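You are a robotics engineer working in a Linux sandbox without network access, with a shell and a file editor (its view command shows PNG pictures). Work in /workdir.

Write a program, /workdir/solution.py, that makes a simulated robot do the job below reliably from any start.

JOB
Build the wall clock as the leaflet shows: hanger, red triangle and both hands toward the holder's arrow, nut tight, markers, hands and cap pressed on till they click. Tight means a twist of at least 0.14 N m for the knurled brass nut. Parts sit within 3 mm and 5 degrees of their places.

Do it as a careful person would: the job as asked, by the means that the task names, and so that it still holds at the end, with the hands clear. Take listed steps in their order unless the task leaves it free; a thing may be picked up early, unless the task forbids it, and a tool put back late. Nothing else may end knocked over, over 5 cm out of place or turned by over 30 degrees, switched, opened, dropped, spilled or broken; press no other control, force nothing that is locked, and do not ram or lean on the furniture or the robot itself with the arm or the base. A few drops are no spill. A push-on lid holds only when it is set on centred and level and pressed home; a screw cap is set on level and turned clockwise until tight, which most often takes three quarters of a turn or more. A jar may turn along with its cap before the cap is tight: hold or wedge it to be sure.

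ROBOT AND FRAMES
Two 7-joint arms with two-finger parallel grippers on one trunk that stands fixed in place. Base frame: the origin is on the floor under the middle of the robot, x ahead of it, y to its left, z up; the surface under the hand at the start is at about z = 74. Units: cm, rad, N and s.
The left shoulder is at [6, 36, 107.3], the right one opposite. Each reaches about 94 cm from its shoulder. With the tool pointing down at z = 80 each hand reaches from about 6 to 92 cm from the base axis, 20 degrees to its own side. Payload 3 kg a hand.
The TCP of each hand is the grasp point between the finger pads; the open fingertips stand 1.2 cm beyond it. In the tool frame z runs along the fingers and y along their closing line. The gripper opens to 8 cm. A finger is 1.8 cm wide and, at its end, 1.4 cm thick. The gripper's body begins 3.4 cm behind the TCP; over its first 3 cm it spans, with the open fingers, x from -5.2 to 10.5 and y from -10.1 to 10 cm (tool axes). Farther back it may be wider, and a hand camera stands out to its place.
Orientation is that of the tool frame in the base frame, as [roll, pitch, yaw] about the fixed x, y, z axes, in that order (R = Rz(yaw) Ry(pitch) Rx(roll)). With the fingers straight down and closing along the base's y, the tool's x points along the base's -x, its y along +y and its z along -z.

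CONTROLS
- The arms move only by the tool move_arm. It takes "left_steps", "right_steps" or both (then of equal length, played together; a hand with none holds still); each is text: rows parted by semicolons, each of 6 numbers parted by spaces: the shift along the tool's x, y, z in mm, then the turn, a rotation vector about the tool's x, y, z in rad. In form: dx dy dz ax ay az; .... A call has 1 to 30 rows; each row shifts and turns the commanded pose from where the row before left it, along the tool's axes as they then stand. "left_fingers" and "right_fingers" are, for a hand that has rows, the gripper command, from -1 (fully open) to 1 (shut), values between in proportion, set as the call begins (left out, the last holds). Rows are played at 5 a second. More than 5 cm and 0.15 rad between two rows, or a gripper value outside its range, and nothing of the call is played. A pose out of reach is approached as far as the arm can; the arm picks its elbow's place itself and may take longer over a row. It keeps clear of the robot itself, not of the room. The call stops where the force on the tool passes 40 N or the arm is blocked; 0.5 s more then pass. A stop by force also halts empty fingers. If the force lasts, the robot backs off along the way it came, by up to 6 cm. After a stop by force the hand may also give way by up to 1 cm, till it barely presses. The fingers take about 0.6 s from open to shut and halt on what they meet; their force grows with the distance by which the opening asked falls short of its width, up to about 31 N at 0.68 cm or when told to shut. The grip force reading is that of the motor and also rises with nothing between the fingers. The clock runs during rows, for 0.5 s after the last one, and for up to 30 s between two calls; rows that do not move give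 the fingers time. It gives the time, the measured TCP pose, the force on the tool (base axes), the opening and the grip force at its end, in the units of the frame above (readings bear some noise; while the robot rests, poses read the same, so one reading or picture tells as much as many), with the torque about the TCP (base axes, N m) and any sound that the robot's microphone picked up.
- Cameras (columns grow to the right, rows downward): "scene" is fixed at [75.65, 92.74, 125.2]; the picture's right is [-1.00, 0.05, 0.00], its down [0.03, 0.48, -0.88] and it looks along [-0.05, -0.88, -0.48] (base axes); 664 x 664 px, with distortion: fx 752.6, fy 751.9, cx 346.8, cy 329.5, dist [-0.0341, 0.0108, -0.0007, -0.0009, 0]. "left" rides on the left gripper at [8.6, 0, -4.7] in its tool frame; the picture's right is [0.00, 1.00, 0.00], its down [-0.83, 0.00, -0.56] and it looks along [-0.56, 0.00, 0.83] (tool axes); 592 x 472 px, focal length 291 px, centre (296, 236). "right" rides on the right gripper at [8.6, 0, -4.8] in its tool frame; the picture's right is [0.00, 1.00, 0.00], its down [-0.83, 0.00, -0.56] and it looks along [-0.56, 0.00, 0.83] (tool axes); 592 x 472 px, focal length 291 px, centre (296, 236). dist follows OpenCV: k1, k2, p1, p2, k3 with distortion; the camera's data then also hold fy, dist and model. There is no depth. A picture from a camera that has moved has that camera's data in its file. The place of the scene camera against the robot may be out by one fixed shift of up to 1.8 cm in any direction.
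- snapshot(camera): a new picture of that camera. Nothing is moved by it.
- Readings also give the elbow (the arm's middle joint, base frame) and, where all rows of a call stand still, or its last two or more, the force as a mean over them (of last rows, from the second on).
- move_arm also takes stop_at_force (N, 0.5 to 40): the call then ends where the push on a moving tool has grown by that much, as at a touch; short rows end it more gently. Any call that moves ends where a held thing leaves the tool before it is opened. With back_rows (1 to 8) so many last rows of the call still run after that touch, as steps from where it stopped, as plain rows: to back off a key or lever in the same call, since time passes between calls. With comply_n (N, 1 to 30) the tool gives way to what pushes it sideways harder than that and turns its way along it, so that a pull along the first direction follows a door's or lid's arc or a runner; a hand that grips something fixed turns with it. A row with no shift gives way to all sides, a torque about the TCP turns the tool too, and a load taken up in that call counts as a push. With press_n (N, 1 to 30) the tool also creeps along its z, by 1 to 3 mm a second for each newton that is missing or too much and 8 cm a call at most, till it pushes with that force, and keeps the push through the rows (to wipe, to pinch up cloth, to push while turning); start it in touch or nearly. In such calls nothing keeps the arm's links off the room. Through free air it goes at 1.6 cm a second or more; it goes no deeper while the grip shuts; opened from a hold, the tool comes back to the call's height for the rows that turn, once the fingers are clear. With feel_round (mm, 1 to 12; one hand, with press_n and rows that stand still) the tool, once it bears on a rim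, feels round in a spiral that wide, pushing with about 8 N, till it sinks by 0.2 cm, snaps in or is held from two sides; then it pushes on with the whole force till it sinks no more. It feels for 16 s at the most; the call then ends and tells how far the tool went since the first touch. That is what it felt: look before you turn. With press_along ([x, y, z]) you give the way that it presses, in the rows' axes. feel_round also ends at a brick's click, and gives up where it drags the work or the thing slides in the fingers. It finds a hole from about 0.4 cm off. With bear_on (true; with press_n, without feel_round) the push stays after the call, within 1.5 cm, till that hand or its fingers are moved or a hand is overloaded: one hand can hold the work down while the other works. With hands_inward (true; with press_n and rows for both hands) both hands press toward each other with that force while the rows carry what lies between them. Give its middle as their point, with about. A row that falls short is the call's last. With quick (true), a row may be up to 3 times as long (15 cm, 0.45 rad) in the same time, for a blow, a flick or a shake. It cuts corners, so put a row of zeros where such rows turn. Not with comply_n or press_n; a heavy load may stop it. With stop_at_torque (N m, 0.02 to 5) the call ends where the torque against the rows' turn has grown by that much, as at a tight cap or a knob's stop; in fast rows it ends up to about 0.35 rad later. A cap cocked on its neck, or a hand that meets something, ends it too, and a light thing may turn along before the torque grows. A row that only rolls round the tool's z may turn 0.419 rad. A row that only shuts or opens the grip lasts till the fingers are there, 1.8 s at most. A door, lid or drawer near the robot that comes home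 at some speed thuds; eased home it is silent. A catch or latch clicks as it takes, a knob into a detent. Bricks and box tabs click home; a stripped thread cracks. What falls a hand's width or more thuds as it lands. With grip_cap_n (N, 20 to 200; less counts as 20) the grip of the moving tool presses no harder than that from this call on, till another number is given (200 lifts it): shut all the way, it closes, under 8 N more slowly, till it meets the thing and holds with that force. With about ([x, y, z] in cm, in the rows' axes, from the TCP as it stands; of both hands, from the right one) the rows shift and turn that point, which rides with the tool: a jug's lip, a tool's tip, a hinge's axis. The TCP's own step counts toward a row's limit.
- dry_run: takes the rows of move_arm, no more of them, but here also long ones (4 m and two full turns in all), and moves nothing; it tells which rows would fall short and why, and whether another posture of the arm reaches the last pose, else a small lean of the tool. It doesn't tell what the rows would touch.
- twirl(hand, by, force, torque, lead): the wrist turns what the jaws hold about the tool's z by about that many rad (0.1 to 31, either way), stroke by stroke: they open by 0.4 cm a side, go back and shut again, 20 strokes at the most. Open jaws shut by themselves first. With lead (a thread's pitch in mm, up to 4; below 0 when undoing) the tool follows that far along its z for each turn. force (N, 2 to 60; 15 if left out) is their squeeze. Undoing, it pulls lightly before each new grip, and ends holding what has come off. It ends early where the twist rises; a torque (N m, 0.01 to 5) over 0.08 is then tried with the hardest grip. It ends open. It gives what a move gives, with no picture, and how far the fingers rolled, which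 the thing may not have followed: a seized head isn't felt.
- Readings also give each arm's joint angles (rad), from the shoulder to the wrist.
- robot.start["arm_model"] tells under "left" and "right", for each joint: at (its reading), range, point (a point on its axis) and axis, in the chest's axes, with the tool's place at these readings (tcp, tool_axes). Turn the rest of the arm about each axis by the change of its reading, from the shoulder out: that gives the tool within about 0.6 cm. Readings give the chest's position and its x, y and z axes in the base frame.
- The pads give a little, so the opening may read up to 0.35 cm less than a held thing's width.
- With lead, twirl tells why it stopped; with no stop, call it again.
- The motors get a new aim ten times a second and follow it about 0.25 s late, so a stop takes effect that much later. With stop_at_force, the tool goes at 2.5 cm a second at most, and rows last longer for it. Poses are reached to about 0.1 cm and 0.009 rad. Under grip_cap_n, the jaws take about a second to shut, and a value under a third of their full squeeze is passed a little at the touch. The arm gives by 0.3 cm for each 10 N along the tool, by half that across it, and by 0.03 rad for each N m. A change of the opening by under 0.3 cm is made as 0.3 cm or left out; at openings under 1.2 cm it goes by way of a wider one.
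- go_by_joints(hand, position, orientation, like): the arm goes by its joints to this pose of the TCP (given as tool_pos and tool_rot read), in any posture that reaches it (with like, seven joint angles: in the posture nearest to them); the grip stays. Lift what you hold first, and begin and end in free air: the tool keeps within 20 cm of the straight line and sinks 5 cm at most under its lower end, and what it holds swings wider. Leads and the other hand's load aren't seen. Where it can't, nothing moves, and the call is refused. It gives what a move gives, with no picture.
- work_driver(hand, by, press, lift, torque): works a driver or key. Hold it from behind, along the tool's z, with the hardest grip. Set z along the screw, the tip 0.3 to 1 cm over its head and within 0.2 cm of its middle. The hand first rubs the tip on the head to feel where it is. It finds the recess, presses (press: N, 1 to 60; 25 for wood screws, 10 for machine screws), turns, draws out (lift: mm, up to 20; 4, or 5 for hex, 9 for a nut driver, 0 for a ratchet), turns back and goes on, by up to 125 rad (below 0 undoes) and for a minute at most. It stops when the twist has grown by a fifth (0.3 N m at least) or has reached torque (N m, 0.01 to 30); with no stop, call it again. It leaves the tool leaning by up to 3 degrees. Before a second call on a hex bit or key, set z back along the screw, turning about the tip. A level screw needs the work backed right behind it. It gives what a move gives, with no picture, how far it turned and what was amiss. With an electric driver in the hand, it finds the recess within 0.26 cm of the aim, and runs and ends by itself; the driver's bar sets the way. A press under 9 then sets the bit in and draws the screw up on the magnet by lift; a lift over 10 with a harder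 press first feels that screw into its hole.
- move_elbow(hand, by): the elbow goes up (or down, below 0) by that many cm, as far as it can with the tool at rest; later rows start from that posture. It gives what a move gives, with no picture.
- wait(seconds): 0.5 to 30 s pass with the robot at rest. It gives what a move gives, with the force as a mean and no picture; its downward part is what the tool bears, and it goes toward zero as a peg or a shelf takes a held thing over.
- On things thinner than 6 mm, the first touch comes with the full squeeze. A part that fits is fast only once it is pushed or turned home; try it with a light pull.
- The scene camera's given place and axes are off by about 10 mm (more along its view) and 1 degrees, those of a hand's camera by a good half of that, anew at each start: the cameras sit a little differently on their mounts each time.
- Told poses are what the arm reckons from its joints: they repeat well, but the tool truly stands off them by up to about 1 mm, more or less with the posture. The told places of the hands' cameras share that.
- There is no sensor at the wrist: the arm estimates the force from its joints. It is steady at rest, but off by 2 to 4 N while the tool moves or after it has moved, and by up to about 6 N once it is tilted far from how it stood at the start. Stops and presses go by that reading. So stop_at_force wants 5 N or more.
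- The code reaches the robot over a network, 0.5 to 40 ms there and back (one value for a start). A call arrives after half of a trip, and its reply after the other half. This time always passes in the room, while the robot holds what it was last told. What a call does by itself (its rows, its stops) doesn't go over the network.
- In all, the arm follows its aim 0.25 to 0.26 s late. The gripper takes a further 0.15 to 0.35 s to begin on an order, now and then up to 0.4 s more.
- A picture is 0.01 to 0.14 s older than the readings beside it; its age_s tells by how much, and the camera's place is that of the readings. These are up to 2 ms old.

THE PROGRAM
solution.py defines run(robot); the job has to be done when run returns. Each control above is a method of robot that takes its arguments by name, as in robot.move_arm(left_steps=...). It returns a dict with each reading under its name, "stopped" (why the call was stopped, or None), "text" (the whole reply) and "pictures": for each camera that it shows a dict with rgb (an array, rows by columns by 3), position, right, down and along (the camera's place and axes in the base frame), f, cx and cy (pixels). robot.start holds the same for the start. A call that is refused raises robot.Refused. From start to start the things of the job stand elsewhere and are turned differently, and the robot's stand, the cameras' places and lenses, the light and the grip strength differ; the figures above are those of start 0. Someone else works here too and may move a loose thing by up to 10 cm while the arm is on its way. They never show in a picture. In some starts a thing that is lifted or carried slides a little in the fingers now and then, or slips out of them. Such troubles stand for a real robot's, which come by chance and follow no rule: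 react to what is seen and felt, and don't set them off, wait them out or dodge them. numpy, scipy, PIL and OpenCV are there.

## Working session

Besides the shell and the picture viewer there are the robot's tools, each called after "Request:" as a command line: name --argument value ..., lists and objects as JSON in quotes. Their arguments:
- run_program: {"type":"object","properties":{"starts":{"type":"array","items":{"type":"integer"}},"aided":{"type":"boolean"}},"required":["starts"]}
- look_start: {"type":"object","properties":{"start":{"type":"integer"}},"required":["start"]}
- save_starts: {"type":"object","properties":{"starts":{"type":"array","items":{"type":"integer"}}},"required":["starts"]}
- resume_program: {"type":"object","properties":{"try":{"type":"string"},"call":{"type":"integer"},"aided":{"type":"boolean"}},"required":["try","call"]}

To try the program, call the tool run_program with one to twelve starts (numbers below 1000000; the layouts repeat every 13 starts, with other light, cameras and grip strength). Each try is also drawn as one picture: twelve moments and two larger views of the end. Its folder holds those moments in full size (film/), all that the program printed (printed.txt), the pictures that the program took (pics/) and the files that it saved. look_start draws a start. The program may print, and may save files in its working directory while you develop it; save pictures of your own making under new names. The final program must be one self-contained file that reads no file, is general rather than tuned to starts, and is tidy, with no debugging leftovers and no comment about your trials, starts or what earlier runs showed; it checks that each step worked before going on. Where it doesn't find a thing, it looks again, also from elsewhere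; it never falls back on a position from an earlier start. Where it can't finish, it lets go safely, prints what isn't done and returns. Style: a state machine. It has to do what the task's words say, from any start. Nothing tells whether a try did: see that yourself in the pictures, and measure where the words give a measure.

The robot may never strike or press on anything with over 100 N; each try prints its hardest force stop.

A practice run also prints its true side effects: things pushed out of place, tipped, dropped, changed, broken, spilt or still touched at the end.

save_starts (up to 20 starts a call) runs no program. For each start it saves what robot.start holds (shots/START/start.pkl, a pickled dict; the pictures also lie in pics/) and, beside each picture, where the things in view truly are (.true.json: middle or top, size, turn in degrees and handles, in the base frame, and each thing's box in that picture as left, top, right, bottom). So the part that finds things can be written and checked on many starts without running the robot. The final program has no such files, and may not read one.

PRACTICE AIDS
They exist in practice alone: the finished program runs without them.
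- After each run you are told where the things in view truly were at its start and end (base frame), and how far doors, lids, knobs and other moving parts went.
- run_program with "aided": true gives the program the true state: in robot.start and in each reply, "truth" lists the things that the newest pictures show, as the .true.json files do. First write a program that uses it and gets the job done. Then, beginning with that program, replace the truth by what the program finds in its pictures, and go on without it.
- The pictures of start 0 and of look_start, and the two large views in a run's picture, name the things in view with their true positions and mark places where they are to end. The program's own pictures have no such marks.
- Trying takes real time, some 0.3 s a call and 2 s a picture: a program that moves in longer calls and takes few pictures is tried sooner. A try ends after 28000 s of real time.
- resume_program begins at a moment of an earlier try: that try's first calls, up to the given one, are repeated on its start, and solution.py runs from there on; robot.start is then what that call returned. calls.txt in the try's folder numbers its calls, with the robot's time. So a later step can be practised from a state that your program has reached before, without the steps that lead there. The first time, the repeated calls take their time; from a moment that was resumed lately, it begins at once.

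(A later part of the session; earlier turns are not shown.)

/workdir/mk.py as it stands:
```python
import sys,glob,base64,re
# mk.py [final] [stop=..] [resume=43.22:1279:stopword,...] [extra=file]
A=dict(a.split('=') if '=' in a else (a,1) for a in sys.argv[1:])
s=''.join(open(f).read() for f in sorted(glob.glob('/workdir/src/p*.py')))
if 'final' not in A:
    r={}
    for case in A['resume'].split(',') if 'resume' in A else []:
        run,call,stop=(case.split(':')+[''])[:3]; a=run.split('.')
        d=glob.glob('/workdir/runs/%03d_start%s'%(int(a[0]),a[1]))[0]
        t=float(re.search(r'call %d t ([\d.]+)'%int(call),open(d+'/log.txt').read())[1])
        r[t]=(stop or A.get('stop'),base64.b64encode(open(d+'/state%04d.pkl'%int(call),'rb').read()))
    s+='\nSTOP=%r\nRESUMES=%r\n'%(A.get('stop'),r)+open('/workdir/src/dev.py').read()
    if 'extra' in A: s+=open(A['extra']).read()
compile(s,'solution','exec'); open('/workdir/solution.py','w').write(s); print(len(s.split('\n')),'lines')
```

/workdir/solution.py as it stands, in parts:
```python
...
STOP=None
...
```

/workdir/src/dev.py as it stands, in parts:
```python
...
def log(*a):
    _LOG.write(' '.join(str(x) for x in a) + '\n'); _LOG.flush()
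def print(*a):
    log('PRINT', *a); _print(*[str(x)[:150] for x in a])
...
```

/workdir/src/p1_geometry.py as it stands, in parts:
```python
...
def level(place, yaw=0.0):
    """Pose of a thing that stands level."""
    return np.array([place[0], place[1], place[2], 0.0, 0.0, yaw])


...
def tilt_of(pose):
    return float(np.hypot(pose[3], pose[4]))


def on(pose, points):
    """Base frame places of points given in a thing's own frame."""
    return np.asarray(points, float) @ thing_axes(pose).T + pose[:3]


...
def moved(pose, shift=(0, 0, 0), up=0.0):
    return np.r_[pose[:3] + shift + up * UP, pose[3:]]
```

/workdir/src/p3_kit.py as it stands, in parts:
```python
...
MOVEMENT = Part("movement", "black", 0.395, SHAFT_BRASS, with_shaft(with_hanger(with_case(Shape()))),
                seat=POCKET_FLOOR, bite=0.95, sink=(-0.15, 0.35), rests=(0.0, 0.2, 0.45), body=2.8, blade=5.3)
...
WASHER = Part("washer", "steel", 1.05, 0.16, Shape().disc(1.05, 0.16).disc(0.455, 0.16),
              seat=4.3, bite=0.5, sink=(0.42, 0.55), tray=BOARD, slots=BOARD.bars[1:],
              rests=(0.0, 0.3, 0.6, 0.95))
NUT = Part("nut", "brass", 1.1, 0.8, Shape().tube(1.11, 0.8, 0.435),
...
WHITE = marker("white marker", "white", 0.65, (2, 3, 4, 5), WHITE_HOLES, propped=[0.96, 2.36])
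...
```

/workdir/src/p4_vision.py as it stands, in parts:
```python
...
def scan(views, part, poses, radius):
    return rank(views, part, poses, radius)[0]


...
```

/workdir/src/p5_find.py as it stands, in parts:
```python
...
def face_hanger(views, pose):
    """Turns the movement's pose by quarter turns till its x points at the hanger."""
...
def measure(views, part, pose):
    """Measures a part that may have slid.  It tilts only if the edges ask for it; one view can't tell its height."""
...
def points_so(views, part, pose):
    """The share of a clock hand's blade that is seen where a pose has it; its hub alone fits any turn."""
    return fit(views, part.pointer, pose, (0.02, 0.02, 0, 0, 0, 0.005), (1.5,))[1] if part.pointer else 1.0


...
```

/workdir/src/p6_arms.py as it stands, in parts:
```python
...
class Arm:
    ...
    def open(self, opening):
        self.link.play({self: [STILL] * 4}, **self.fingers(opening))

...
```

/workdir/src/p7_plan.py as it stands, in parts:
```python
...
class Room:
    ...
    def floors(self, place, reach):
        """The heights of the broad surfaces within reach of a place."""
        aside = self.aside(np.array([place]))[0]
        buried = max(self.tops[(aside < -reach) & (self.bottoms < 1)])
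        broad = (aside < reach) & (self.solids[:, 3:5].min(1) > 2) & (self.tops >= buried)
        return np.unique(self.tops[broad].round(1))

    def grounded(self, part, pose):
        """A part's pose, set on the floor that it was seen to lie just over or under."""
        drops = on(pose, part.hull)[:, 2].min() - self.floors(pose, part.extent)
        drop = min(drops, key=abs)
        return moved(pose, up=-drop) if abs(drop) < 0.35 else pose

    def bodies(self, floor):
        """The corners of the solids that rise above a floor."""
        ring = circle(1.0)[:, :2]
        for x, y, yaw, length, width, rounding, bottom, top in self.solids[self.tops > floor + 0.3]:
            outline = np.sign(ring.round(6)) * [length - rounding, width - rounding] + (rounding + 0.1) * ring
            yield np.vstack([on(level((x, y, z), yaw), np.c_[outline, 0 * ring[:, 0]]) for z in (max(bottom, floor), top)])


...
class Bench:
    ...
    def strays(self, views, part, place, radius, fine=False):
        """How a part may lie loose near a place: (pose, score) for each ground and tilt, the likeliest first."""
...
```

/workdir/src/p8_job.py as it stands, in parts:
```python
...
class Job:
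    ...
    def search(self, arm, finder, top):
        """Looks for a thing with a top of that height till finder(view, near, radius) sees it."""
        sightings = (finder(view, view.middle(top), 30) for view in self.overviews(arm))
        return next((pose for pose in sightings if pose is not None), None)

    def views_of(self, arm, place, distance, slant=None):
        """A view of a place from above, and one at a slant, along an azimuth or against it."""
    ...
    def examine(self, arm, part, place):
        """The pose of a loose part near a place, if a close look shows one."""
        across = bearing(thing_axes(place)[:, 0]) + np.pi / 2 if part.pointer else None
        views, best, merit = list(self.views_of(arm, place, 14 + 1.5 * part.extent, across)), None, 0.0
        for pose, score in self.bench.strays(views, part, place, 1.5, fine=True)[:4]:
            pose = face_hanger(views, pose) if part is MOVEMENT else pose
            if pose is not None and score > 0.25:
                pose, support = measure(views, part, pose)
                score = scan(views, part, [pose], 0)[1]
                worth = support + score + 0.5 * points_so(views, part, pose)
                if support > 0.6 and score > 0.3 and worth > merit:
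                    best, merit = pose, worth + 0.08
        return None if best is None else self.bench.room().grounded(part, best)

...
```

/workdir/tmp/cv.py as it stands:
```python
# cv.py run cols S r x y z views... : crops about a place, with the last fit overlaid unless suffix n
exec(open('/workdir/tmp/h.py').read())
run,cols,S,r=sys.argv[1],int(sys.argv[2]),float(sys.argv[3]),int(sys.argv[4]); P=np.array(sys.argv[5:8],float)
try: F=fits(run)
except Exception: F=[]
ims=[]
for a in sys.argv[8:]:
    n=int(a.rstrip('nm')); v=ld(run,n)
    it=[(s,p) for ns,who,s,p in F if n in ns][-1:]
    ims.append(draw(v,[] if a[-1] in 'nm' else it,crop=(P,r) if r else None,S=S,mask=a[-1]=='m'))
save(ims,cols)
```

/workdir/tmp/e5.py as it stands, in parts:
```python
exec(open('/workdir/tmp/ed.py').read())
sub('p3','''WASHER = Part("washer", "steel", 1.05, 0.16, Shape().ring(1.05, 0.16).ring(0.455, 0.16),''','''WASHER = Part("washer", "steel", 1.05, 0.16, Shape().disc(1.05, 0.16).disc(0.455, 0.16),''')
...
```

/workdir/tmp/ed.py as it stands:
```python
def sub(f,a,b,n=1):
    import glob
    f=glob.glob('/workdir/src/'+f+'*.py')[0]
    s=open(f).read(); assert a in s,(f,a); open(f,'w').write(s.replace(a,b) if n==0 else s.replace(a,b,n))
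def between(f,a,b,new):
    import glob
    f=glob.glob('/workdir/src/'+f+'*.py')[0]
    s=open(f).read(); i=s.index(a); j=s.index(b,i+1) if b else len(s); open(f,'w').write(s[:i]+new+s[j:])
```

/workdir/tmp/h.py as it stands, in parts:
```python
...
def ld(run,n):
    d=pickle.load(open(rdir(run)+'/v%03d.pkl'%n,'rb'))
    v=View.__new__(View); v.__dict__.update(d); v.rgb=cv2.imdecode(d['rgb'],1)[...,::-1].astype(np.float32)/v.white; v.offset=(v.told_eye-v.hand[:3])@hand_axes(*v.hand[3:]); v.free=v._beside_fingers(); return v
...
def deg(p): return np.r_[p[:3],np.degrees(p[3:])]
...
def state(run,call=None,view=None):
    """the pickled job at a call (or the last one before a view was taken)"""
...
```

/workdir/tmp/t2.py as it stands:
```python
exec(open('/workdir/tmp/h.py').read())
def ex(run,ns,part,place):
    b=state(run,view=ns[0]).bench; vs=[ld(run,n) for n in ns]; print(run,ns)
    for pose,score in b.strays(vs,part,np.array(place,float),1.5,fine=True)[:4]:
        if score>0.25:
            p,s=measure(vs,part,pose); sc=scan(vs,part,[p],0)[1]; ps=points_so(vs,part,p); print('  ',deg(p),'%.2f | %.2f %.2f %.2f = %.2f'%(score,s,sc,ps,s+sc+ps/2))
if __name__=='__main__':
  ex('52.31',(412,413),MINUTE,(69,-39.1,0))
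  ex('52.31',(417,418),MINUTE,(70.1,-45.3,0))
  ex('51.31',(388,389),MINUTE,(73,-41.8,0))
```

```bash
cd /workdir; python - <<'E'
import re
L=open('/workdir/runs/056_start29/log.txt').read().split('\n')
T=[];F=[]
for i,l in enumerate(L):
    if l.startswith('   MEAS'):
        s=float(re.search(r'\] (\d\.\d\d)',l)[1]); sc=float(re.search(r'\] (\d\.\d\d)',L[i+1])[1])
        p=[float(a) for a in re.findall(r'-?\d+\.?\d*',re.findall(r'\[([^\]]*\.[^\]]*)\]',l)[0])]
        if s>0.55 and sc>0.28: (T if 'T washer' in l else F).append((s,sc,round((p[3]**2+p[4]**2)**.5),p[:3],re.search(r'\[[\d, ]+\]',l)[0]))
print(len(T),sorted(T)[:3],sorted(T)[len(T)//2])
for f in sorted(F,reverse=True)[:25]: print(f)
E
```

```text
93 [(0.56, 0.4, 17, [79.12, 3.6, 0.31], '[108, 109]'), (0.56, 0.44, 34, [78.94, 3.45, 1.39], '[238, 239]'), (0.56, 0.45, 17, [78.98, 3.44, 1.06], '[448, 449]')] (0.81, 0.69, 29, [79.11, 3.53, 0.57], '[108, 109]')
(0.68, 0.48, 57, [63.15, -0.91, 1.33], '[593, 594]')
(0.67, 0.46, 91, [53.19, -3.09, 0.6], '[570, 571]')
(0.66, 0.46, 93, [53.17, 16.23, 0.69], '[612, 613]')
(0.66, 0.36, 56, [66.86, 8.87, 5.18], '[651, 652]')
(0.65, 0.47, 57, [63.3, -0.19, 1.33], '[593, 594]')
(0.64, 0.57, 52, [74.5, 3.46, 0.76], '[149, 150]')
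(0.64, 0.45, 93, [53.2, 16.94, 0.7], '[635, 636]')
(0.64, 0.44, 54, [62.77, 5.56, 0.94], '[605, 606]')
(0.62, 0.59, 55, [74.66, 3.42, 0.99], '[667, 668]')
(0.62, 0.49, 53, [85.75, 1.93, 1.2], '[336, 337]')
(0.62, 0.49, 53, [85.61, 1.76, 1.22], '[460, 461]')
(0.62, 0.48, 57, [65.55, 9.72, 5.66], '[651, 652]')
(0.62, 0.46, 54, [74.89, 3.38, 1.04], '[667, 668]')
(0.62, 0.45, 57, [64.02, -0.53, 2.22], '[593, 594]')
(0.62, 0.45, 51, [86.55, 2.21, 1.21], '[245, 246]')
(0.62, 0.42, 57, [64.07, -0.25, 2.2], '[593, 594]')
(0.62, 0.42, 56, [64.1, -0.17, 2.26], '[658, 659]')
(0.62, 0.4, 62, [53.33, -16.05, 0.44], '[298, 299]')
(0.62, 0.32, 67, [53.38, -28.86, 0.78], '[219, 220]')
(0.61, 0.45, 51, [60.2, -16.91, 1.92], '[291, 292]')
(0.6, 0.44, 62, [53.52, -23.2, 0.78], '[310, 311]')
(0.6, 0.41, 57, [53.39, -8.72, 0.45], '[584, 585]')
(0.6, 0.41, 54, [64.11, -0.14, 2.28], '[658, 659]')
(0.59, 0.36, 62, [93.89, 28.3, 1.01], '[405, 406]')
(0.58, 0.5, 51, [62.95, 5.75, 1.45], '[628, 629]')
```

```bash
cd /workdir; python - <<'E'
exec(open('/workdir/tmp/ed.py').read())
sub('p3','rests=(0.0, 0.3, 0.6, 0.95)','rests=(0.0, 0.3, 0.6)')
sub('p8','''                if support > 0.6 and score > 0.3 and worth > merit:''','''                slim = np.sin(tilt_of(pose)) * (part is WASHER)       # edge on, it fits any straight edge
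                if support > 0.6 + 0.2 * slim and score > 0.3 and worth > merit:''')
E
python mk.py extra=tmp/drop.py
```

```text
2435 lines
```

Request:
run_program --starts '[32,33,34,36]' --aided true

```text
start 32: the program ran to its end; ended at 3861 s after 1961 calls; force stops 0; side effects: none; picture: runs/057_start32/film.png
truly, at the start (base frame, cm): clock movement middle [88.9, 35.9, 77.4], turned -14.0 degrees; red rubber spacer middle [81.8, -10.6, 75.8], turned -93.0 degrees; blue resin dial middle [62.0, 43.3, 80.5], turned -105.0 degrees; steel washer middle [81.5, -16.6, 75.7], turned -93.0 degrees; knurled brass nut middle [81.2, -22.6, 75.2], turned -93.0 degrees; large gold marker middle [59.7, -4.2, 75.6], turned -83.0 degrees; large gold marker middle [60.2, -8.4, 75.6], turned -83.0 degrees; large gold marker middle [64.1, -3.7, 75.6], turned -83.0 degrees; large gold marker middle [64.6, -7.9, 75.6], turned -83.0 degrees; small white marker middle [60.7, -12.6, 75.6], turned -83.0 degrees; small white marker middle [61.2, -16.8, 75.6], turned -83.0 degrees; small white marker middle [61.7, -20.9, 75.6], turned -83.0 degrees; small white marker middle [62.1, -25.1, 75.6], turned -83.0 degrees; small white marker middle [65.1, -12.1, 75.6], turned -83.0 degrees; small white marker middle [65.5, -16.3, 75.6], turned -83.0 degrees; small white marker middle [66.0, -20.4, 75.6], turned -83.0 degrees
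truly, at the end (base frame, cm): blue resin dial middle [73.0, 14.9, 77.8], turned -91.0 degrees; knurled brass nut middle [73.0, 15.0, 78.9], turned -107.0 degrees; large gold marker middle [72.8, 7.1, 78.5], turned -151.0 degrees; large gold marker middle [73.1, 22.7, 78.5], turned -54.0 degrees; large gold marker middle [80.8, 14.8, 78.5], turned 118.0 degrees; large gold marker middle [65.2, 15.1, 78.5], turned -62.0 degrees; small white marker middle [68.9, 8.3, 78.5], turned 45.0 degrees; small white marker middle [66.1, 11.2, 78.5], turned -167.0 degrees; small white marker middle [77.0, 21.6, 78.5], turned -55.0 degrees; small white marker middle [69.2, 21.8, 78.5], turned -48.0 degrees; small white marker middle [66.3, 19.0, 78.5], turned -111.0 degrees; small white marker middle [79.8, 18.7, 78.5], turned -56.0 degrees; small white marker middle [79.6, 10.9, 78.5], turned -62.0 degrees; small white marker middle [76.7, 8.1, 78.5], turned -56.0 degrees; short hour hand middle [74.9, 14.9, 79.8], turned -91.0 degrees; long minute hand middle [75.9, 14.9, 80.7], turned -90.0 degrees
movement: injected drop
red spacer: injected drop
red spacer: the red spacer is no longer where it was
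washer: injected drop
washer: the washer has turned in the fingers
nut: injected drop
gold marker: injected drop
gold marker: injected drop
gold marker: the gold marker is no longer where it was
gold marker: the gold marker is no longer where it was
gold marker: the gold marker is no longer where it was
gold marker: the gold marker can't be reached
gold marker: the gold marker is no longer where it was
gold marker: the gold marker is no longer where it was
gold marker: the gold marker is no longer where it was
gold marker: the gold marker can't be reached
white marker: injected drop
white marker: injected drop
white marker: the white marker is nowhere in sight
white marker: the white marker is no longer where it was
white marker: injected drop
white marker: the white marker is no longer where it was
white marker: the white marker is no longer where it was
hour hand: injected drop
hour hand: the hour hand is no longer where it was
hour hand: the hour hand can't be made out in the fingers
minute hand: injected drop
cap: injected drop
the clock is built

start 33: the program ran to its end; ended at 3460 s after 1827 calls; force stops 0; side effects: none; picture: runs/057_start33/film.png
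truly, at the start (base frame, cm): clock movement middle [85.5, 40.0, 77.4], turned -2.0 degrees; red rubber spacer middle [85.2, -5.8, 75.8], turned -86.0 degrees; blue resin dial middle [68.3, 45.7, 80.5], turned -63.0 degrees; steel washer middle [85.5, -11.8, 75.7], turned -86.0 degrees; knurled brass nut middle [85.9, -17.8, 75.2], turned -86.0 degrees; large gold marker middle [66.3, -3.9, 75.6], turned -93.0 degrees; large gold marker middle [66.0, -8.1, 75.6], turned -93.0 degrees; large gold marker middle [70.7, -4.2, 75.6], turned -93.0 degrees; large gold marker middle [70.4, -8.4, 75.6], turned -93.0 degrees; small white marker middle [65.8, -12.3, 75.6], turned -93.0 degrees; small white marker middle [65.6, -16.5, 75.6], turned -93.0 degrees; small white marker middle [65.3, -20.7, 75.6], turned -93.0 degrees; small white marker middle [65.1, -24.9, 75.6], turned -93.0 degrees; small white marker middle [70.2, -12.6, 75.6], turned -93.0 degrees; small white marker middle [70.0, -16.7, 75.6], turned -93.0 degrees; small white marker middle [69.7, -20.9, 75.6], turned -93.0 degrees
truly, at the end (base frame, cm): blue resin dial middle [73.0, 14.9, 77.8], turned -91.0 degrees; knurled brass nut middle [73.0, 15.0, 78.9], turned -150.0 degrees; large gold marker middle [72.8, 7.1, 78.5], turned -137.0 degrees; large gold marker middle [80.8, 14.8, 78.5], turned -77.0 degrees; large gold marker middle [65.2, 15.1, 78.5], turned -130.0 degrees; large gold marker middle [73.1, 22.7, 78.5], turned -89.0 degrees; small white marker middle [68.9, 8.3, 78.5], turned 28.0 degrees; small white marker middle [66.3, 19.0, 78.5], turned 58.0 degrees; small white marker middle [77.0, 21.6, 78.5], turned -56.0 degrees; small white marker middle [69.2, 21.8, 78.5], turned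 -60.0 degrees; small white marker middle [66.1, 11.2, 78.5], turned -43.0 degrees; small white marker middle [79.8, 18.7, 78.5], turned -71.0 degrees; small white marker middle [79.6, 10.9, 78.5], turned -72.0 degrees; small white marker middle [76.7, 8.1, 78.5], turned -73.0 degrees; short hour hand middle [74.9, 14.9, 79.8], turned -91.0 degrees; long minute hand middle [75.9, 15.1, 80.7], turned -88.0 degrees
movement: injected drop
red spacer: injected drop
washer: injected drop
nut: injected drop
gold marker: injected drop
gold marker: injected drop
gold marker: the gold marker is no longer where it was
gold marker: the right arm fell short
gold marker: the right arm fell short
gold marker: the right arm fell short
gold marker: the left arm was stopped: stopped in row 9 (left hand): the held thing left the tool; the commanded pose is now the measured one
gold marker: the left arm was stopped: stopped in row 5 (left hand): the force on the tool changed by as much as was asked; the commanded pose now lie
white marker: injected drop
white marker: the white marker is no longer where it was
white marker: the white marker is no longer where it was
white marker: the white marker is no longer where it was
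white marker: the white marker can't be reached
white marker: the white marker is no longer where it was
white marker: the white marker is no longer where it was
white marker: the white marker is no longer where it was
white marker: the white marker can't be reached
white marker: injected drop
white marker: injected drop
white marker: the white marker is no longer where it was
white marker: the white marker is no longer where it was
hour hand: injected drop
minute hand: injected drop
minute hand: the minute hand is not down on its seat
cap: injected drop
the clock is built

start 34: the program ran to its end; ended at 4678 s after 2407 calls; force stops 1, the hardest at 40 N; side effects: none; picture: runs/057_start34/film.png
truly, at the start (base frame, cm): clock movement middle [86.3, 35.2, 77.4], turned -55.0 degrees; red rubber spacer middle [84.1, -6.6, 75.8], turned -93.0 degrees; blue resin dial middle [66.0, 41.6, 80.5], turned -99.0 degrees; steel washer middle [83.8, -12.6, 75.7], turned -93.0 degrees; knurled brass nut middle [83.5, -18.6, 75.2], turned -93.0 degrees; large gold marker middle [59.5, -5.1, 75.6], turned -74.0 degrees; large gold marker middle [60.7, -9.1, 75.6], turned -74.0 degrees; large gold marker middle [63.8, -3.9, 75.6], turned -74.0 degrees; large gold marker middle [64.9, -7.9, 75.6], turned -74.0 degrees; small white marker middle [61.9, -13.2, 75.6], turned -74.0 degrees; small white marker middle [63.1, -17.2, 75.6], turned -74.0 degrees; small white marker middle [64.3, -21.2, 75.6], turned -74.0 degrees; small white marker middle [65.5, -25.3, 75.6], turned -74.0 degrees; small white marker middle [66.1, -11.9, 75.6], turned -74.0 degrees; small white marker middle [67.3, -16.0, 75.6], turned -74.0 degrees; small white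 marker middle [68.5, -20.0, 75.6], turned -74.0 degrees
truly, at the end (base frame, cm): clock movement middle [74.2, 15.1, 78.3], turned -90.0 degrees; blue resin dial middle [73.0, 15.1, 77.8], turned -91.0 degrees; knurled brass nut middle [73.0, 15.1, 78.9], turned -31.0 degrees; large gold marker middle [72.9, 7.3, 78.5], turned -60.0 degrees; large gold marker middle [80.8, 14.9, 78.5], turned -43.0 degrees; large gold marker middle [65.2, 15.3, 78.5], turned -57.0 degrees; large gold marker middle [73.2, 22.9, 78.5], turned -38.0 degrees; small white marker middle [77.1, 21.7, 78.6], turned 132.0 degrees; small white marker middle [69.3, 22.0, 78.6], turned 68.0 degrees; small white marker middle [76.8, 8.2, 78.6], turned -58.0 degrees; small white marker middle [66.4, 19.2, 78.6], turned -47.0 degrees; small white marker middle [67.4, -42.7, 74.9], turned -126.0 degrees; small white marker middle [79.7, 11.0, 78.6], turned -49.0 degrees; small white marker middle [69.0, 8.4, 78.6], turned -54.0 degrees; small white marker middle [66.2, 11.3, 78.6], turned -52.0 degrees; short hour hand middle [78.5, -7.2, 75.2], turned 177.0 degrees
movement: injected drop
movement: the movement is no longer where it was
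red spacer: injected drop
washer: injected drop
nut: injected drop
gold marker: injected drop
gold marker: injected drop
white marker: injected drop
white marker: injected drop
white marker: the white marker is no longer where it was
white marker: the white marker is no longer where it was
white marker: the white marker does not go on
white marker: the left arm was stopped: stopped in row 5 (left hand): the force on the tool changed by as much as was asked; the commanded pose now li
white marker: the left arm was stopped: stopped in row 5 (left hand): the force on the tool changed by as much as was asked; the commanded pose now li
white marker: injected drop
white marker: the white marker is no longer where it was
white marker: the white marker is no longer where it was
white marker: the white marker is no longer where it was
white marker: the white marker can't be reached
white marker: it is not down in its hole
not done: white marker, pressing the white markers, hour hand, minute hand, cap, last inspection

start 36: the program ran to its end; ended at 2521 s after 1253 calls; force stops 0; side effects: clock mark7 on the floor; picture: runs/057_start36/film.png
truly, at the start (base frame, cm): clock movement middle [85.4, 35.6, 77.4], turned -4.0 degrees; red rubber spacer middle [74.9, -11.1, 75.8], turned -91.0 degrees; blue resin dial middle [66.5, 47.3, 80.5], turned -125.0 degrees; steel washer middle [74.8, -17.1, 75.7], turned -91.0 degrees; knurled brass nut middle [74.7, -23.1, 75.2], turned -91.0 degrees; large gold marker middle [58.0, -2.8, 75.6], turned -89.0 degrees; large gold marker middle [58.1, -7.0, 75.6], turned -89.0 degrees; large gold marker middle [62.4, -2.7, 75.6], turned -89.0 degrees; large gold marker middle [62.5, -6.9, 75.6], turned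 -89.0 degrees; small white marker middle [58.1, -11.2, 75.6], turned -89.0 degrees; small white marker middle [58.1, -15.4, 75.6], turned -89.0 degrees; small white marker middle [58.2, -19.6, 75.6], turned -89.0 degrees; small white marker middle [58.2, -23.8, 75.6], turned -89.0 degrees; small white marker middle [62.5, -11.1, 75.6], turned -89.0 degrees; small white marker middle [62.5, -15.3, 75.6], turned -89.0 degrees; small white marker middle [62.6, -19.5, 75.6], turned -89.0 degrees
truly, at the end (base frame, cm): clock movement middle [74.2, 14.9, 78.3], turned -91.0 degrees; blue resin dial middle [73.0, 15.0, 77.8], turned -92.0 degrees; knurled brass nut middle [73.0, 15.0, 78.9], turned -164.0 degrees; large gold marker middle [80.8, 14.7, 78.5], turned -63.0 degrees; large gold marker middle [72.7, 7.2, 78.5], turned -87.0 degrees; large gold marker middle [73.3, 22.8, 78.5], turned -57.0 degrees; large gold marker middle [65.2, 15.3, 78.5], turned -79.0 degrees; small white marker middle [79.9, 18.6, 78.6], turned -62.0 degrees; small white marker middle [58.1, -15.4, 75.6], turned -89.0 degrees; small white marker middle [58.2, -19.6, 75.6], turned -89.0 degrees; small white marker middle [58.2, -23.8, 75.6], turned -89.0 degrees; small white marker middle [62.5, -15.3, 75.6], turned -89.0 degrees; small white marker middle [62.6, -19.5, 75.6], turned -89.0 degrees; small white marker middle [62.6, -23.7, 75.6], turned -89.0 degrees; short hour hand middle [69.4, -11.9, 75.2], turned 179.0 degrees; long minute hand middle [69.2, -23.9, 75.2], turned 179.0 degrees
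movement: injected drop
red spacer: injected drop
washer: injected drop
nut: injected drop
gold marker: injected drop
gold marker: injected drop
white marker: injected drop
white marker: injected drop
white marker: the white marker is no longer where it was
white marker: the white marker is no longer where it was
white marker: the white marker is no longer where it was
white marker: the white marker can't be reached
white marker: the white marker is no longer where it was
white marker: the white marker is nowhere in sight
white marker: the white marker is nowhere in sight
white marker: the white marker is nowhere in sight
not done: white marker, white marker, white marker, white marker, white marker, white marker, white marker, pressing the white markers, hour hand, min
```

```bash
cd /workdir; cat > tmp/ep.py <<'E'
# ep.py run from-line to-line : episode summary
import sys,re,glob
a=sys.argv[1].split('.'); L=open(glob.glob('/workdir/runs/%03d_start%s'%(int(a[0]),a[1]))[0]+'/log.txt').read().split('\n')
lo,hi=int(sys.argv[2]),int(sys.argv[3]); best=None; out=[]
def sq(s): return re.sub(r' +',' ',s).replace('[ ','[').replace(' ]',']').strip()
def flush():
    global best
    if best and best[0]>0.55: out.append(best[1])
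    best=None
for i in range(lo,min(hi,len(L))):
    l=L[i]
    if l.startswith('   MEAS') and L[i+1].startswith('   SCAN examine'):
        s=float(re.search(r'\] (\d\.\d\d)',l)[1]); sc=re.search(r'\] (\d\.\d\d)',L[i+1])[1]
        if not best or s>best[0]: best=(s,'  '+sq(re.sub(r' d \[[^\]]*\]','',l))+' sc '+sc)
        continue
    if 'LOOK' in l or l.startswith('STATE'): flush()
    if re.search('^STATE (pick|drag|tip|lay|fit|find)|PRINT|MOVED|GRASP|FIT pick|STOP stopped.*(40|left the)|HEARD.*thud',l):
        out.append(('%d '%(i+1) if l.startswith('STATE') else '  ')+sq(re.sub(r' d \[[^\]]*\]| t [\d.]+$| cpu.*','',l))[:150])
print('\n'.join(out))
E
grep -n "INJECT white\|INJECT gold" runs/057_start3*/log.txt | cut -c1-110; python tmp/ep.py 57.36 $(grep -n "INJECT white" runs/057_start36/log.txt | tail -1 | cut -d: -f1) 99999 | head -70
```

```text
runs/057_start32/log.txt:759:PRINT INJECT gold marker 4 18 [ 63.61  -0.65   4.22   0.03   0.26 -78.89]
runs/057_start32/log.txt:882:PRINT INJECT gold marker 10 16 [ 74.77   8.07   7.18   0.55  -0.12 -69.  ]
runs/057_start32/log.txt:1792:PRINT INJECT white marker 10 23 [ 68.85   0.81   3.71  -0.29   0.16 -72.44]
runs/057_start32/log.txt:1922:PRINT INJECT white marker 10 22 [ 71.63   1.72   6.21  -0.2    0.23 -72.01]
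runs/057_start32/log.txt:2241:PRINT INJECT white marker 18 25 [ 74.84   9.42   7.07  -0.37  -0.05 -64.8 ]
runs/057_start33/log.txt:746:PRINT INJECT gold marker 7 16 [ 72.45   3.93   6.11  -0.19   0.13 -79.19]
runs/057_start33/log.txt:876:PRINT INJECT gold marker 9 14 [ 77.32   8.21   6.17  -0.    -0.13 -72.13]
runs/057_start33/log.txt:1310:PRINT INJECT white marker 3 21 [ 67.35  -9.09   3.8   -0.06  -0.1  -91.39]
runs/057_start33/log.txt:2257:PRINT INJECT white marker 6 21 [ 72.77  -4.52   3.81  -0.29  -0.17 -88.23]
runs/057_start33/log.txt:2386:PRINT INJECT white marker 18 24 [ 76.64  10.63   6.11  -0.12  -0.01 -66.14]
runs/057_start34/log.txt:743:PRINT INJECT gold marker 14 19 [ 75.69   9.97   6.16   0.35   0.   -64.  ]
runs/057_start34/log.txt:828:PRINT INJECT gold marker 3 17 [ 66.03  -1.41   3.7    0.02   0.18 -71.98]
runs/057_start34/log.txt:1072:PRINT INJECT white marker 22 23 [ 79.9   18.64   7.04  -0.46   0.22 -43.09]
runs/057_start34/log.txt:1113:PRINT INJECT white marker 19 22 [ 76.41  18.09   7.93   0.31  -0.14 -45.32]
runs/057_start34/log.txt:2498:PRINT INJECT white marker 17 21 [ 76.99   6.61   6.17   0.23  -0.47 -52.31]
runs/057_start36/log.txt:777:PRINT INJECT gold marker 17 19 [ 79.39  13.52   6.12  -0.18  -0.18 -63.48]
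runs/057_start36/log.txt:860:PRINT INJECT gold marker 14 18 [ 71.27  17.95   9.24  -0.37   0.12 -62.12]
runs/057_start36/log.txt:1061:PRINT INJECT white marker 22 23 [ 80.07  18.5    7.03  -0.35   0.2  -58.87]
runs/057_start36/log.txt:1095:PRINT INJECT white marker 16 23 [ 72.94  12.24   9.5    0.27  -0.04 -65.72]
  PRINT white marker: injected drop
1100 STATE find_part white marker call 633
  MOVED small white marker [73.0, 12.3, 79.2] -66.0 0
  GRASP right [72.91 11.83 5.83 -89.93 -51.66 0.09] lean after 2.24 w 1.3 2.6 [0. 0. 2.]
  MEAS [156, 157] [72.91 12.27 5.8 -0. 179.94 0.] 0.87 T marker [73.0, 12.3, 79.2] -66.0 0 sc 0.64
1126 STATE pick_part white marker call 646
  FIT pick_part [158] [72.98 12.1 5.83 -0. 179.94 0.] 0.74 T marker [73.0, 12.3, 79.2] -66.0 0
  FIT pick_part [158, 159] [72.98 12.07 5.84 -0. 179.94 0.] 0.49 T marker [73.0, 12.3, 79.2] -66.0 0
  PRINT white marker: the white marker is no longer where it was
1136 STATE find_part white marker call 651
  GRASP right [72.62 11.97 5.82 -134.96 -47.69 0.06] lean after 2.31 w 1.3 2.6 [0. 0. 2.]
  MEAS [162, 163] [72.91 12.26 5.76 -0. 179.94 0.] 0.88 T marker [73.0, 12.3, 79.2] -66.0 0 sc 0.64
1160 STATE pick_part white marker call 663
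  FIT pick_part [164] [73.05 12.34 5.79 -0. 179.94 0.] 0.63 T marker [73.0, 12.3, 79.2] -66.0 0
  PRINT white marker: the white marker is no longer where it was
1168 STATE find_part white marker call 666
  MEAS [167, 168] [72.9 12.27 5.78 -0. 179.94 0.] 0.89 T marker [73.0, 12.3, 79.2] -66.0 0 sc 0.66
  MEAS [174, 175] [72.89 12.26 5.75 -0. 179.94 0.] 0.87 T marker [73.0, 12.3, 79.2] -66.0 0 sc 0.68
  MEAS [181, 182] [72.9 12.26 5.77 -0. 179.94 0.] 0.87 T marker [73.0, 12.3, 79.2] -66.0 0 sc 0.67
  GRASP left [73.03 12.49 5.96 59.97 -27.56 -0.06] lean after 2.66 w 1.3 2.6 [0. 0. 2.]
1245 STATE pick_part white marker call 715
  FIT pick_part [187] [72.9 12.32 5.79 -0. 179.94 0.] 0.73 T marker [73.0, 12.3, 79.2] -66.0 0
  FIT pick_part [187, 188] [72.94 12.38 5.85 -0. 179.94 0.] 0.47 T marker [73.0, 12.3, 79.2] -66.0 0
  PRINT white marker: the white marker is no longer where it was
1255 STATE find_part white marker call 720
  MEAS [191, 192] [72.94 12.27 5.86 -110.06 138.92 37.5] 0.84 T marker [73.0, 12.3, 79.2] -66.0 0 sc 0.67
  MEAS [198, 199] [72.92 12.27 5.77 -0. 179.94 0.] 0.86 T marker [73.0, 12.3, 79.2] -66.0 0 sc 0.67
  MEAS [205, 206] [72.93 12.26 5.79 -0. 179.94 0.] 0.91 T marker [73.0, 12.3, 79.2] -66.0 0 sc 0.65
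1329 STATE drag_part white marker call 767
  PRINT white marker: the white marker can't be reached
1332 STATE find_part white marker call 767
  MEAS [213, 214] [72.89 12.29 5.72 -0. 179.94 0.] 0.90 T marker [73.0, 12.3, 79.2] -66.0 0 sc 0.66
  MEAS [220, 221] [72.9 12.26 5.77 -0. 179.94 0.] 0.86 T marker [73.0, 12.3, 79.2] -66.0 0 sc 0.68
  MEAS [227, 228] [72.91 12.27 5.78 -0. 179.94 0.] 0.87 T marker [73.0, 12.3, 79.2] -66.0 0 sc 0.65
  GRASP left [72.82 12.53 5.83 104.97 -27.61 -0.06] lean after 2.66 w 1.3 2.6 [0. 0. 2.]
1408 STATE pick_part white marker call 815
  FIT pick_part [233] [72.83 12.46 5.39 -0. 179.94 0.] 0.42 T marker [73.0, 12.3, 79.2] -66.0 0
  FIT pick_part [233, 234] [73. 11.63 5.41 -0. 179.94 0.] 0.44 T marker [73.0, 12.3, 79.2] -66.0 0
  PRINT white marker: the white marker is no longer where it was
1419 STATE find_part white marker call 820
  MEAS [237, 238] [72.92 12.28 5.84 -89.53 153.85 30.] 0.88 T marker [73.0, 12.3, 79.2] -66.0 0 sc 0.67
  MEAS [244, 245] [72.9 12.27 5.78 -0. 179.94 0.] 0.90 T marker [73.0, 12.3, 79.2] -66.0 0 sc 0.68
  MEAS [251, 252] [72.92 12.28 5.8 -0. 179.94 0.] 0.81 T marker [73.0, 12.3, 79.2] -66.0 0 sc 0.64
  MEAS [263, 264] [72.9 12.27 5.77 -0. 179.94 0.] 0.77 T marker [73.0, 12.3, 79.2] -66.0 0 sc 0.61
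  MEAS [266, 267] [72.91 12.26 5.77 -0. 179.94 0.] 0.88 T marker [73.0, 12.3, 79.2] -66.0 0 sc 0.68
  GRASP left [73.07 12.12 6.21 -43.98 -23.05 2.09] lean after 2.73 w 1.3 2.6 [0. 0. 2.]
1589 STATE pick_part white marker call 940
  FIT pick_part [290] [72.95 12.22 5.86 -89.53 153.85 30.] 0.77 T marker [73.0, 12.3, 79.2] -66.0 0
  FIT pick_part [290, 291] [72.98 12.2 5.89 -89.53 153.85 30.] 0.70 T marker [73.0, 12.3, 79.2] -66.0 0
1603 STATE lay_down white marker call 948
1610 STATE find_part white marker call 953
  MOVED small white marker [69.1, 36.5, 74.7] 2.0 90
  GRASP left [69.17 35.87 1.33 277.5 -9.79 0.] lean after 1.40 w 1.3 2.6 [0. 0. 2.]
  MEAS [293, 294] [69.06 36.63 0.57 86.28 5.08 -105.] 0.80 T marker [69.1, 36.5, 74.7] 2.0 90 sc 0.50
1629 STATE pick_part white marker call 961
  FIT pick_part [295] [69.02 36.61 0.66 89.23 11.75 -82.5] 0.81 T marker [69.1, 36.5, 74.7] 2.0 90
  FIT pick_part [295, 296] [69.01 36.59 0.68 89.23 11.75 -82.5] 0.75 T marker [69.1, 36.5, 74.7] 2.0 90
1644 STATE lay_down white marker call 970
1652 STATE find_part white marker call 976
  MOVED small white marker [60.5, 30.2, 74.7] 97.0 90
  MOVED small white marker [54.6, 25.4, 74.7] -174.0 90
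  #984 l 15 [60.14 30.12 8.18] F [-1.1 -1.4 0.1] tz -0.08 op 7.94 0.0 left=-1.0 HEARD thud
  MOVED small white marker [66.2, 61.7, 0.9] -100.0 180
  PRINT white marker: the white marker is nowhere in sight
1752 STATE find_part white marker call 1068
  PRINT white marker: the white marker is nowhere in sight
1849 STATE find_part white marker call 1158
  PRINT white marker: the white marker is nowhere in sight
  PRINT SKIPPED white marker
  PRINT not done: white marker, white marker, white marker, white marker, white marker, white marker, white marker, pressing the white markers, hour han
```

```bash
cd /workdir; cat > tmp/t3.py <<'E'
__name__='x'
exec(open('/workdir/tmp/t2.py').read())
ex('57.36',(156,157),WHITE,(72.9,12.27,4.3))
ex('57.36',(162,163),WHITE,(72.9,12.27,4.3))
vs=[ld('57.36',n) for n in (156,157)]
b=state('57.36',view=156).bench
print([(deg(p),round(s,2)) for p,s in b.strays(vs,WHITE,np.array((72.9,12.27,4.3)),1.5,fine=True)])
print(measure(vs,WHITE,level((72.9,12.27,5.05))))
E
python tmp/t3.py; python tmp/cv.py 57.36 4 4 50 72.9 12.27 5.3 156n 157n 158n 159n
```

```text
57.36 (156, 157)
   [72.926 12.271  5.061  0.     0.     0.   ] 0.44 | 0.84 0.46 1.00 = 1.80
   [ 72.91   12.266   5.798  -0.    179.943   0.   ] 0.35 | 0.87 0.64 1.00 = 2.01
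   [  72.924   12.276    5.841  169.949  -45.728 -105.   ] 0.34 | 0.82 0.63 1.00 = 1.95
   [72.903 12.206  5.088 -4.632  1.788 67.5  ] 0.30 | 0.75 0.48 1.00 = 1.72
57.36 (162, 163)
   [72.926 12.269  5.027  0.     0.     0.   ] 0.43 | 0.83 0.47 1.00 = 1.80
   [ 72.913  12.261   5.765  -0.    179.943   0.   ] 0.36 | 0.89 0.64 1.00 = 2.03
   [  72.962   12.3      5.907  139.85   -96.473 -120.   ] 0.34 | 0.62 0.55 1.00 = 1.67
   [ 72.876  12.198   5.339 -10.692  10.93   67.5  ] 0.32 | 0.54 0.40 1.00 = 1.44
[(array([72.963, 12.27 ,  5.15 ,  0.   ,  0.   ,  0.   ]), 0.44), (array([ 72.962,  12.27 ,   5.4  ,  -0.   , 179.943,   0.   ]), 0.35), (array([  72.991,   12.548,    5.427,  130.611,  -34.997, -105.   ]), 0.34), (array([ 72.806,  11.954,   4.932, -50.817,  21.049,  67.5  ]), 0.3), (array([ 72.441,  11.966,   5.05 , -54.789,  71.402,  37.5  ]), 0.24), (array([72.9 , 12.27,  4.4 ,  0.  ,  0.  ,  0.  ]), 0.23), (array([  73.008,   12.212,    5.05 ,   23.294,  -86.933, -165.   ]), 0.22)]
(array([72.923, 12.27 ,  5.053,  0.   ,  0.   ,  0.   ]), np.float64(0.8441558441558441))
```

View /workdir/tmp/a.png

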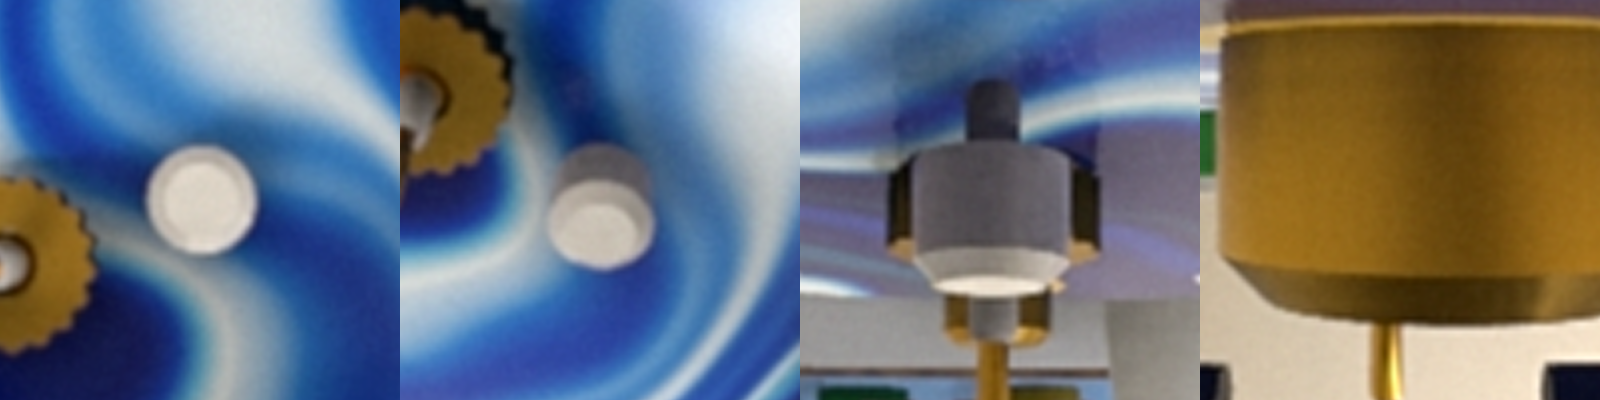

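```bash
cd /workdir; python - <<'E'
exec(open('/workdir/tmp/ed.py').read())
between('p7','    def grounded(','    def bodies(','''    def hover(self, part, pose):
        """How far a part lies over the nearest floor, or under it; a pin may be in a hole."""
        lows = [on(pose, part.hull)[:, 2].min(), *([pose[2]] if tilt_of(pose) < 0.2 else [])]
        return min((low - floor for low in lows for floor in self.floors(pose, part.extent)), key=abs)

''')
between('p8','''        views, best, merit = list(''','''    # ---------------------------------------------------------------- the parts that''','''        views = list(self.views_of(arm, place, 14 + 1.5 * part.extent, across))
        room, best, merit = self.bench.room(), None, 0.0
        for pose, score in self.bench.strays(views, part, place, 1.5, fine=True)[:4]:
            pose = face_hanger(views, pose) if part is MOVEMENT else pose
            if pose is not None and score > 0.25:
                pose, support = measure(views, part, pose)
                score, hover = scan(views, part, [pose], 0)[1], room.hover(part, pose)
                worth = support + score + 0.5 * points_so(views, part, pose) - np.clip(2 * abs(hover) - 0.5, 0, 0.6)
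                slim = np.sin(tilt_of(pose)) * (part is WASHER)       # edge on, it fits any straight edge
                if support > 0.6 + 0.2 * slim and score > 0.3 and worth > merit:
                    best, merit = moved(pose, up=-hover * (abs(hover) < 0.35)), worth + 0.08
        return best

''')
E
python tmp/ep.py 57.32 882 1700 | grep -v "^[0-9]* STATE find" | head -40; echo;  python tmp/ep.py 57.33 1310 2200 | grep -v "^[0-9]* STATE find" | head -24
```

```text
  PRINT gold marker: injected drop
  MOVED large gold marker [74.8, 8.1, 79.2] -69.0 0
  GRASP right [74.49 7.8 5.87 -134.96 -47.69 0.06] lean after 2.31 w 1.9 3.2 [0. 0. 2.]
  MEAS [130, 131] [74.78 8.09 5.8 -0. 179.94 0.] 0.82 T marker [74.8, 8.1, 79.2] -69.0 0 sc 0.61
913 STATE pick_part gold marker call 532
  FIT pick_part [132] [74.81 8.16 5.82 -0. 179.94 0.] 0.55 T marker [74.8, 8.1, 79.2] -69.0 0
  FIT pick_part [132, 133] [75.18 8.13 5.8 -0. 179.94 0.] 0.26 T marker [74.8, 8.1, 79.2] -69.0 0
  PRINT gold marker: the gold marker is no longer where it was
  GRASP right [74.45 8.09 5.83 -180. -35.67 -0.] lean after 2.52 w 1.9 3.2 [0. 0. 2.]
  MEAS [136, 137] [74.77 8.09 5.73 -0. 179.94 0.] 0.84 T marker [74.8, 8.1, 79.2] -69.0 0 sc 0.59
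948 STATE pick_part gold marker call 549
  FIT pick_part [138] [74.69 8.09 5.4 -0. 179.94 0.] 0.35 T marker [74.8, 8.1, 79.2] -69.0 0
  PRINT gold marker: the gold marker is no longer where it was
  MEAS [141, 142] [74.78 8.08 5.77 -0. 179.94 0.] 0.85 T marker [74.8, 8.1, 79.2] -69.0 0 sc 0.60
  MEAS [144, 145] [74.81 8.1 5.06 0. 0. 0.] 0.81 T marker [74.8, 8.1, 79.2] -69.0 0 sc 0.51
  GRASP left [74.96 8.26 5.95 44.98 -27.55 -0.05] lean after 2.66 w 1.9 3.2 [0. 0. 2.]
  MEAS [147, 148] [74.77 8.09 5.78 -0. 179.94 0.] 0.80 T marker [74.8, 8.1, 79.2] -69.0 0 sc 0.61
1008 STATE pick_part gold marker call 576
  FIT pick_part [149] [74.74 8.05 5.78 -0. 179.94 0.] 0.67 T marker [74.8, 8.1, 79.2] -69.0 0
  PRINT gold marker: the gold marker is no longer where it was
  MEAS [152, 153] [74.78 8.08 5.79 -0. 179.94 0.] 0.82 T marker [74.8, 8.1, 79.2] -69.0 0 sc 0.60
  MEAS [155, 156] [74.78 8.09 5.03 0. 0. 0.] 0.82 T marker [74.8, 8.1, 79.2] -69.0 0 sc 0.52
  MEAS [158, 159] [74.79 8.1 5.85 2.47 180.61 0.] 0.82 T marker [74.8, 8.1, 79.2] -69.0 0 sc 0.57
1066 STATE drag_part gold marker call 602
  PRINT gold marker: the gold marker can't be reached
  MEAS [162, 163] [74.79 8.09 5.75 -0. 179.94 0.] 0.84 T marker [74.8, 8.1, 79.2] -69.0 0 sc 0.60
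  MEAS [165, 166] [74.79 8.09 5.05 0. 0. 0.] 0.80 T marker [74.8, 8.1, 79.2] -69.0 0 sc 0.50
  GRASP left [74.9 8.09 5.72 0. -11.49 -0.] lean after 2.94 w 1.9 3.2 [0. 0. 2.]
  MEAS [168, 169] [74.8 8.1 5.77 -0. 179.94 0.] 0.83 T marker [74.8, 8.1, 79.2] -69.0 0 sc 0.60
1121 STATE pick_part gold marker call 626
  FIT pick_part [170] [74.73 8.08 5.4 -0. 179.94 0.] 0.26 T marker [74.8, 8.1, 79.2] -69.0 0
  FIT pick_part [170, 171] [74.36 8.1 5.44 -0. 179.94 0.] 0.40 T marker [74.8, 8.1, 79.2] -69.0 0
  PRINT gold marker: the gold marker is no longer where it was
  MEAS [174, 175] [74.79 8.11 5.76 -0. 179.94 0.] 0.82 T marker [74.8, 8.1, 79.2] -69.0 0 sc 0.61
  MEAS [177, 178] [74.8 8.09 5.78 -0. 179.94 0.] 0.84 T marker [74.8, 8.1, 79.2] -69.0 0 sc 0.60
  MEAS [180, 181] [74.81 8.1 5.83 0.41 180.35 0.] 0.80 T marker [74.8, 8.1, 79.2] -69.0 0 sc 0.57
  MEAS [184, 185] [74.8 8.09 5.76 -0. 179.94 0.] 0.81 T marker [74.8, 8.1, 79.2] -69.0 0 sc 0.62
  MEAS [187, 188] [74.77 8.08 5.78 -0. 179.94 0.] 0.85 T marker [74.8, 8.1, 79.2] -69.0 0 sc 0.61
  GRASP right [74.5 7.82 5.82 -134.96 -47.69 0.06] lean after 2.31 w 1.9 3.2 [0. 0. 2.]
1238 STATE pick_part gold marker call 693

  PRINT white marker: injected drop
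  MOVED small white marker [67.3, -9.2, 76.3] -91.0 0
  GRASP right [67.02 -9.4 3. -134.97 -39.67 0.05] lean after 2.45 w 1.3 2.6 [0. 0. 2.]
  MEAS [183, 184] [67.27 -9.15 2.88 -0. 179.94 0.] 0.92 T marker [67.3, -9.2, 76.3] -91.0 0 sc 0.66
1339 STATE pick_part white marker call 763
  FIT pick_part [185] [67.34 -9.05 2.9 -0. 179.94 0.] 0.64 T marker [67.3, -9.2, 76.3] -91.0 0
  PRINT white marker: the white marker is no longer where it was
  GRASP right [67.52 -9.38 3.07 -44.51 -38.93 0.88] lean after 2.45 w 1.3 2.6 [0. 0. 2.]
  MEAS [188, 189] [67.28 -9.14 2.95 0.21 179.03 0.] 0.92 T marker [67.3, -9.2, 76.3] -91.0 0 sc 0.67
1369 STATE pick_part white marker call 776
  FIT pick_part [190] [67.26 -9.1 2.96 0.21 179.03 0.] 0.67 T marker [67.3, -9.2, 76.3] -91.0 0
  PRINT white marker: the white marker is no longer where it was
  MEAS [193, 194] [67.26 -9.17 2.92 -0. 179.94 0.] 0.92 T marker [67.3, -9.2, 76.3] -91.0 0 sc 0.67
  MEAS [196, 197] [67.27 -9.17 2.95 -0.09 178.67 0.] 0.91 T marker [67.3, -9.2, 76.3] -91.0 0 sc 0.66
  GRASP right [66.91 -9.17 3.04 -180. -39.68 -0.] lean after 2.45 w 1.3 2.6 [0. 0. 2.]
  MEAS [199, 200] [67.29 -9.16 2.21 0. 0. 0.] 0.91 T marker [67.3, -9.2, 76.3] -91.0 0 sc 0.57
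1427 STATE pick_part white marker call 801
  FIT pick_part [201] [67.35 -9.15 2.94 -0. 179.94 0.] 0.67 T marker [67.3, -9.2, 76.3] -91.0 0
  PRINT white marker: the white marker is no longer where it was
  MEAS [204, 205] [67.26 -9.15 2.93 0.12 179.59 0.] 0.92 T marker [67.3, -9.2, 76.3] -91.0 0 sc 0.65
  MEAS [207, 208] [67.29 -9.16 2.93 0.04 178.98 0.] 0.93 T marker [67.3, -9.2, 76.3] -91.0 0 sc 0.66
  MEAS [210, 211] [67.28 -9.14 2.2 0. 0. 0.] 0.90 T marker [67.3, -9.2, 76.3] -91.0 0 sc 0.59
1484 STATE drag_part white marker call 826
  PRINT white marker: the white marker can't be reached
```

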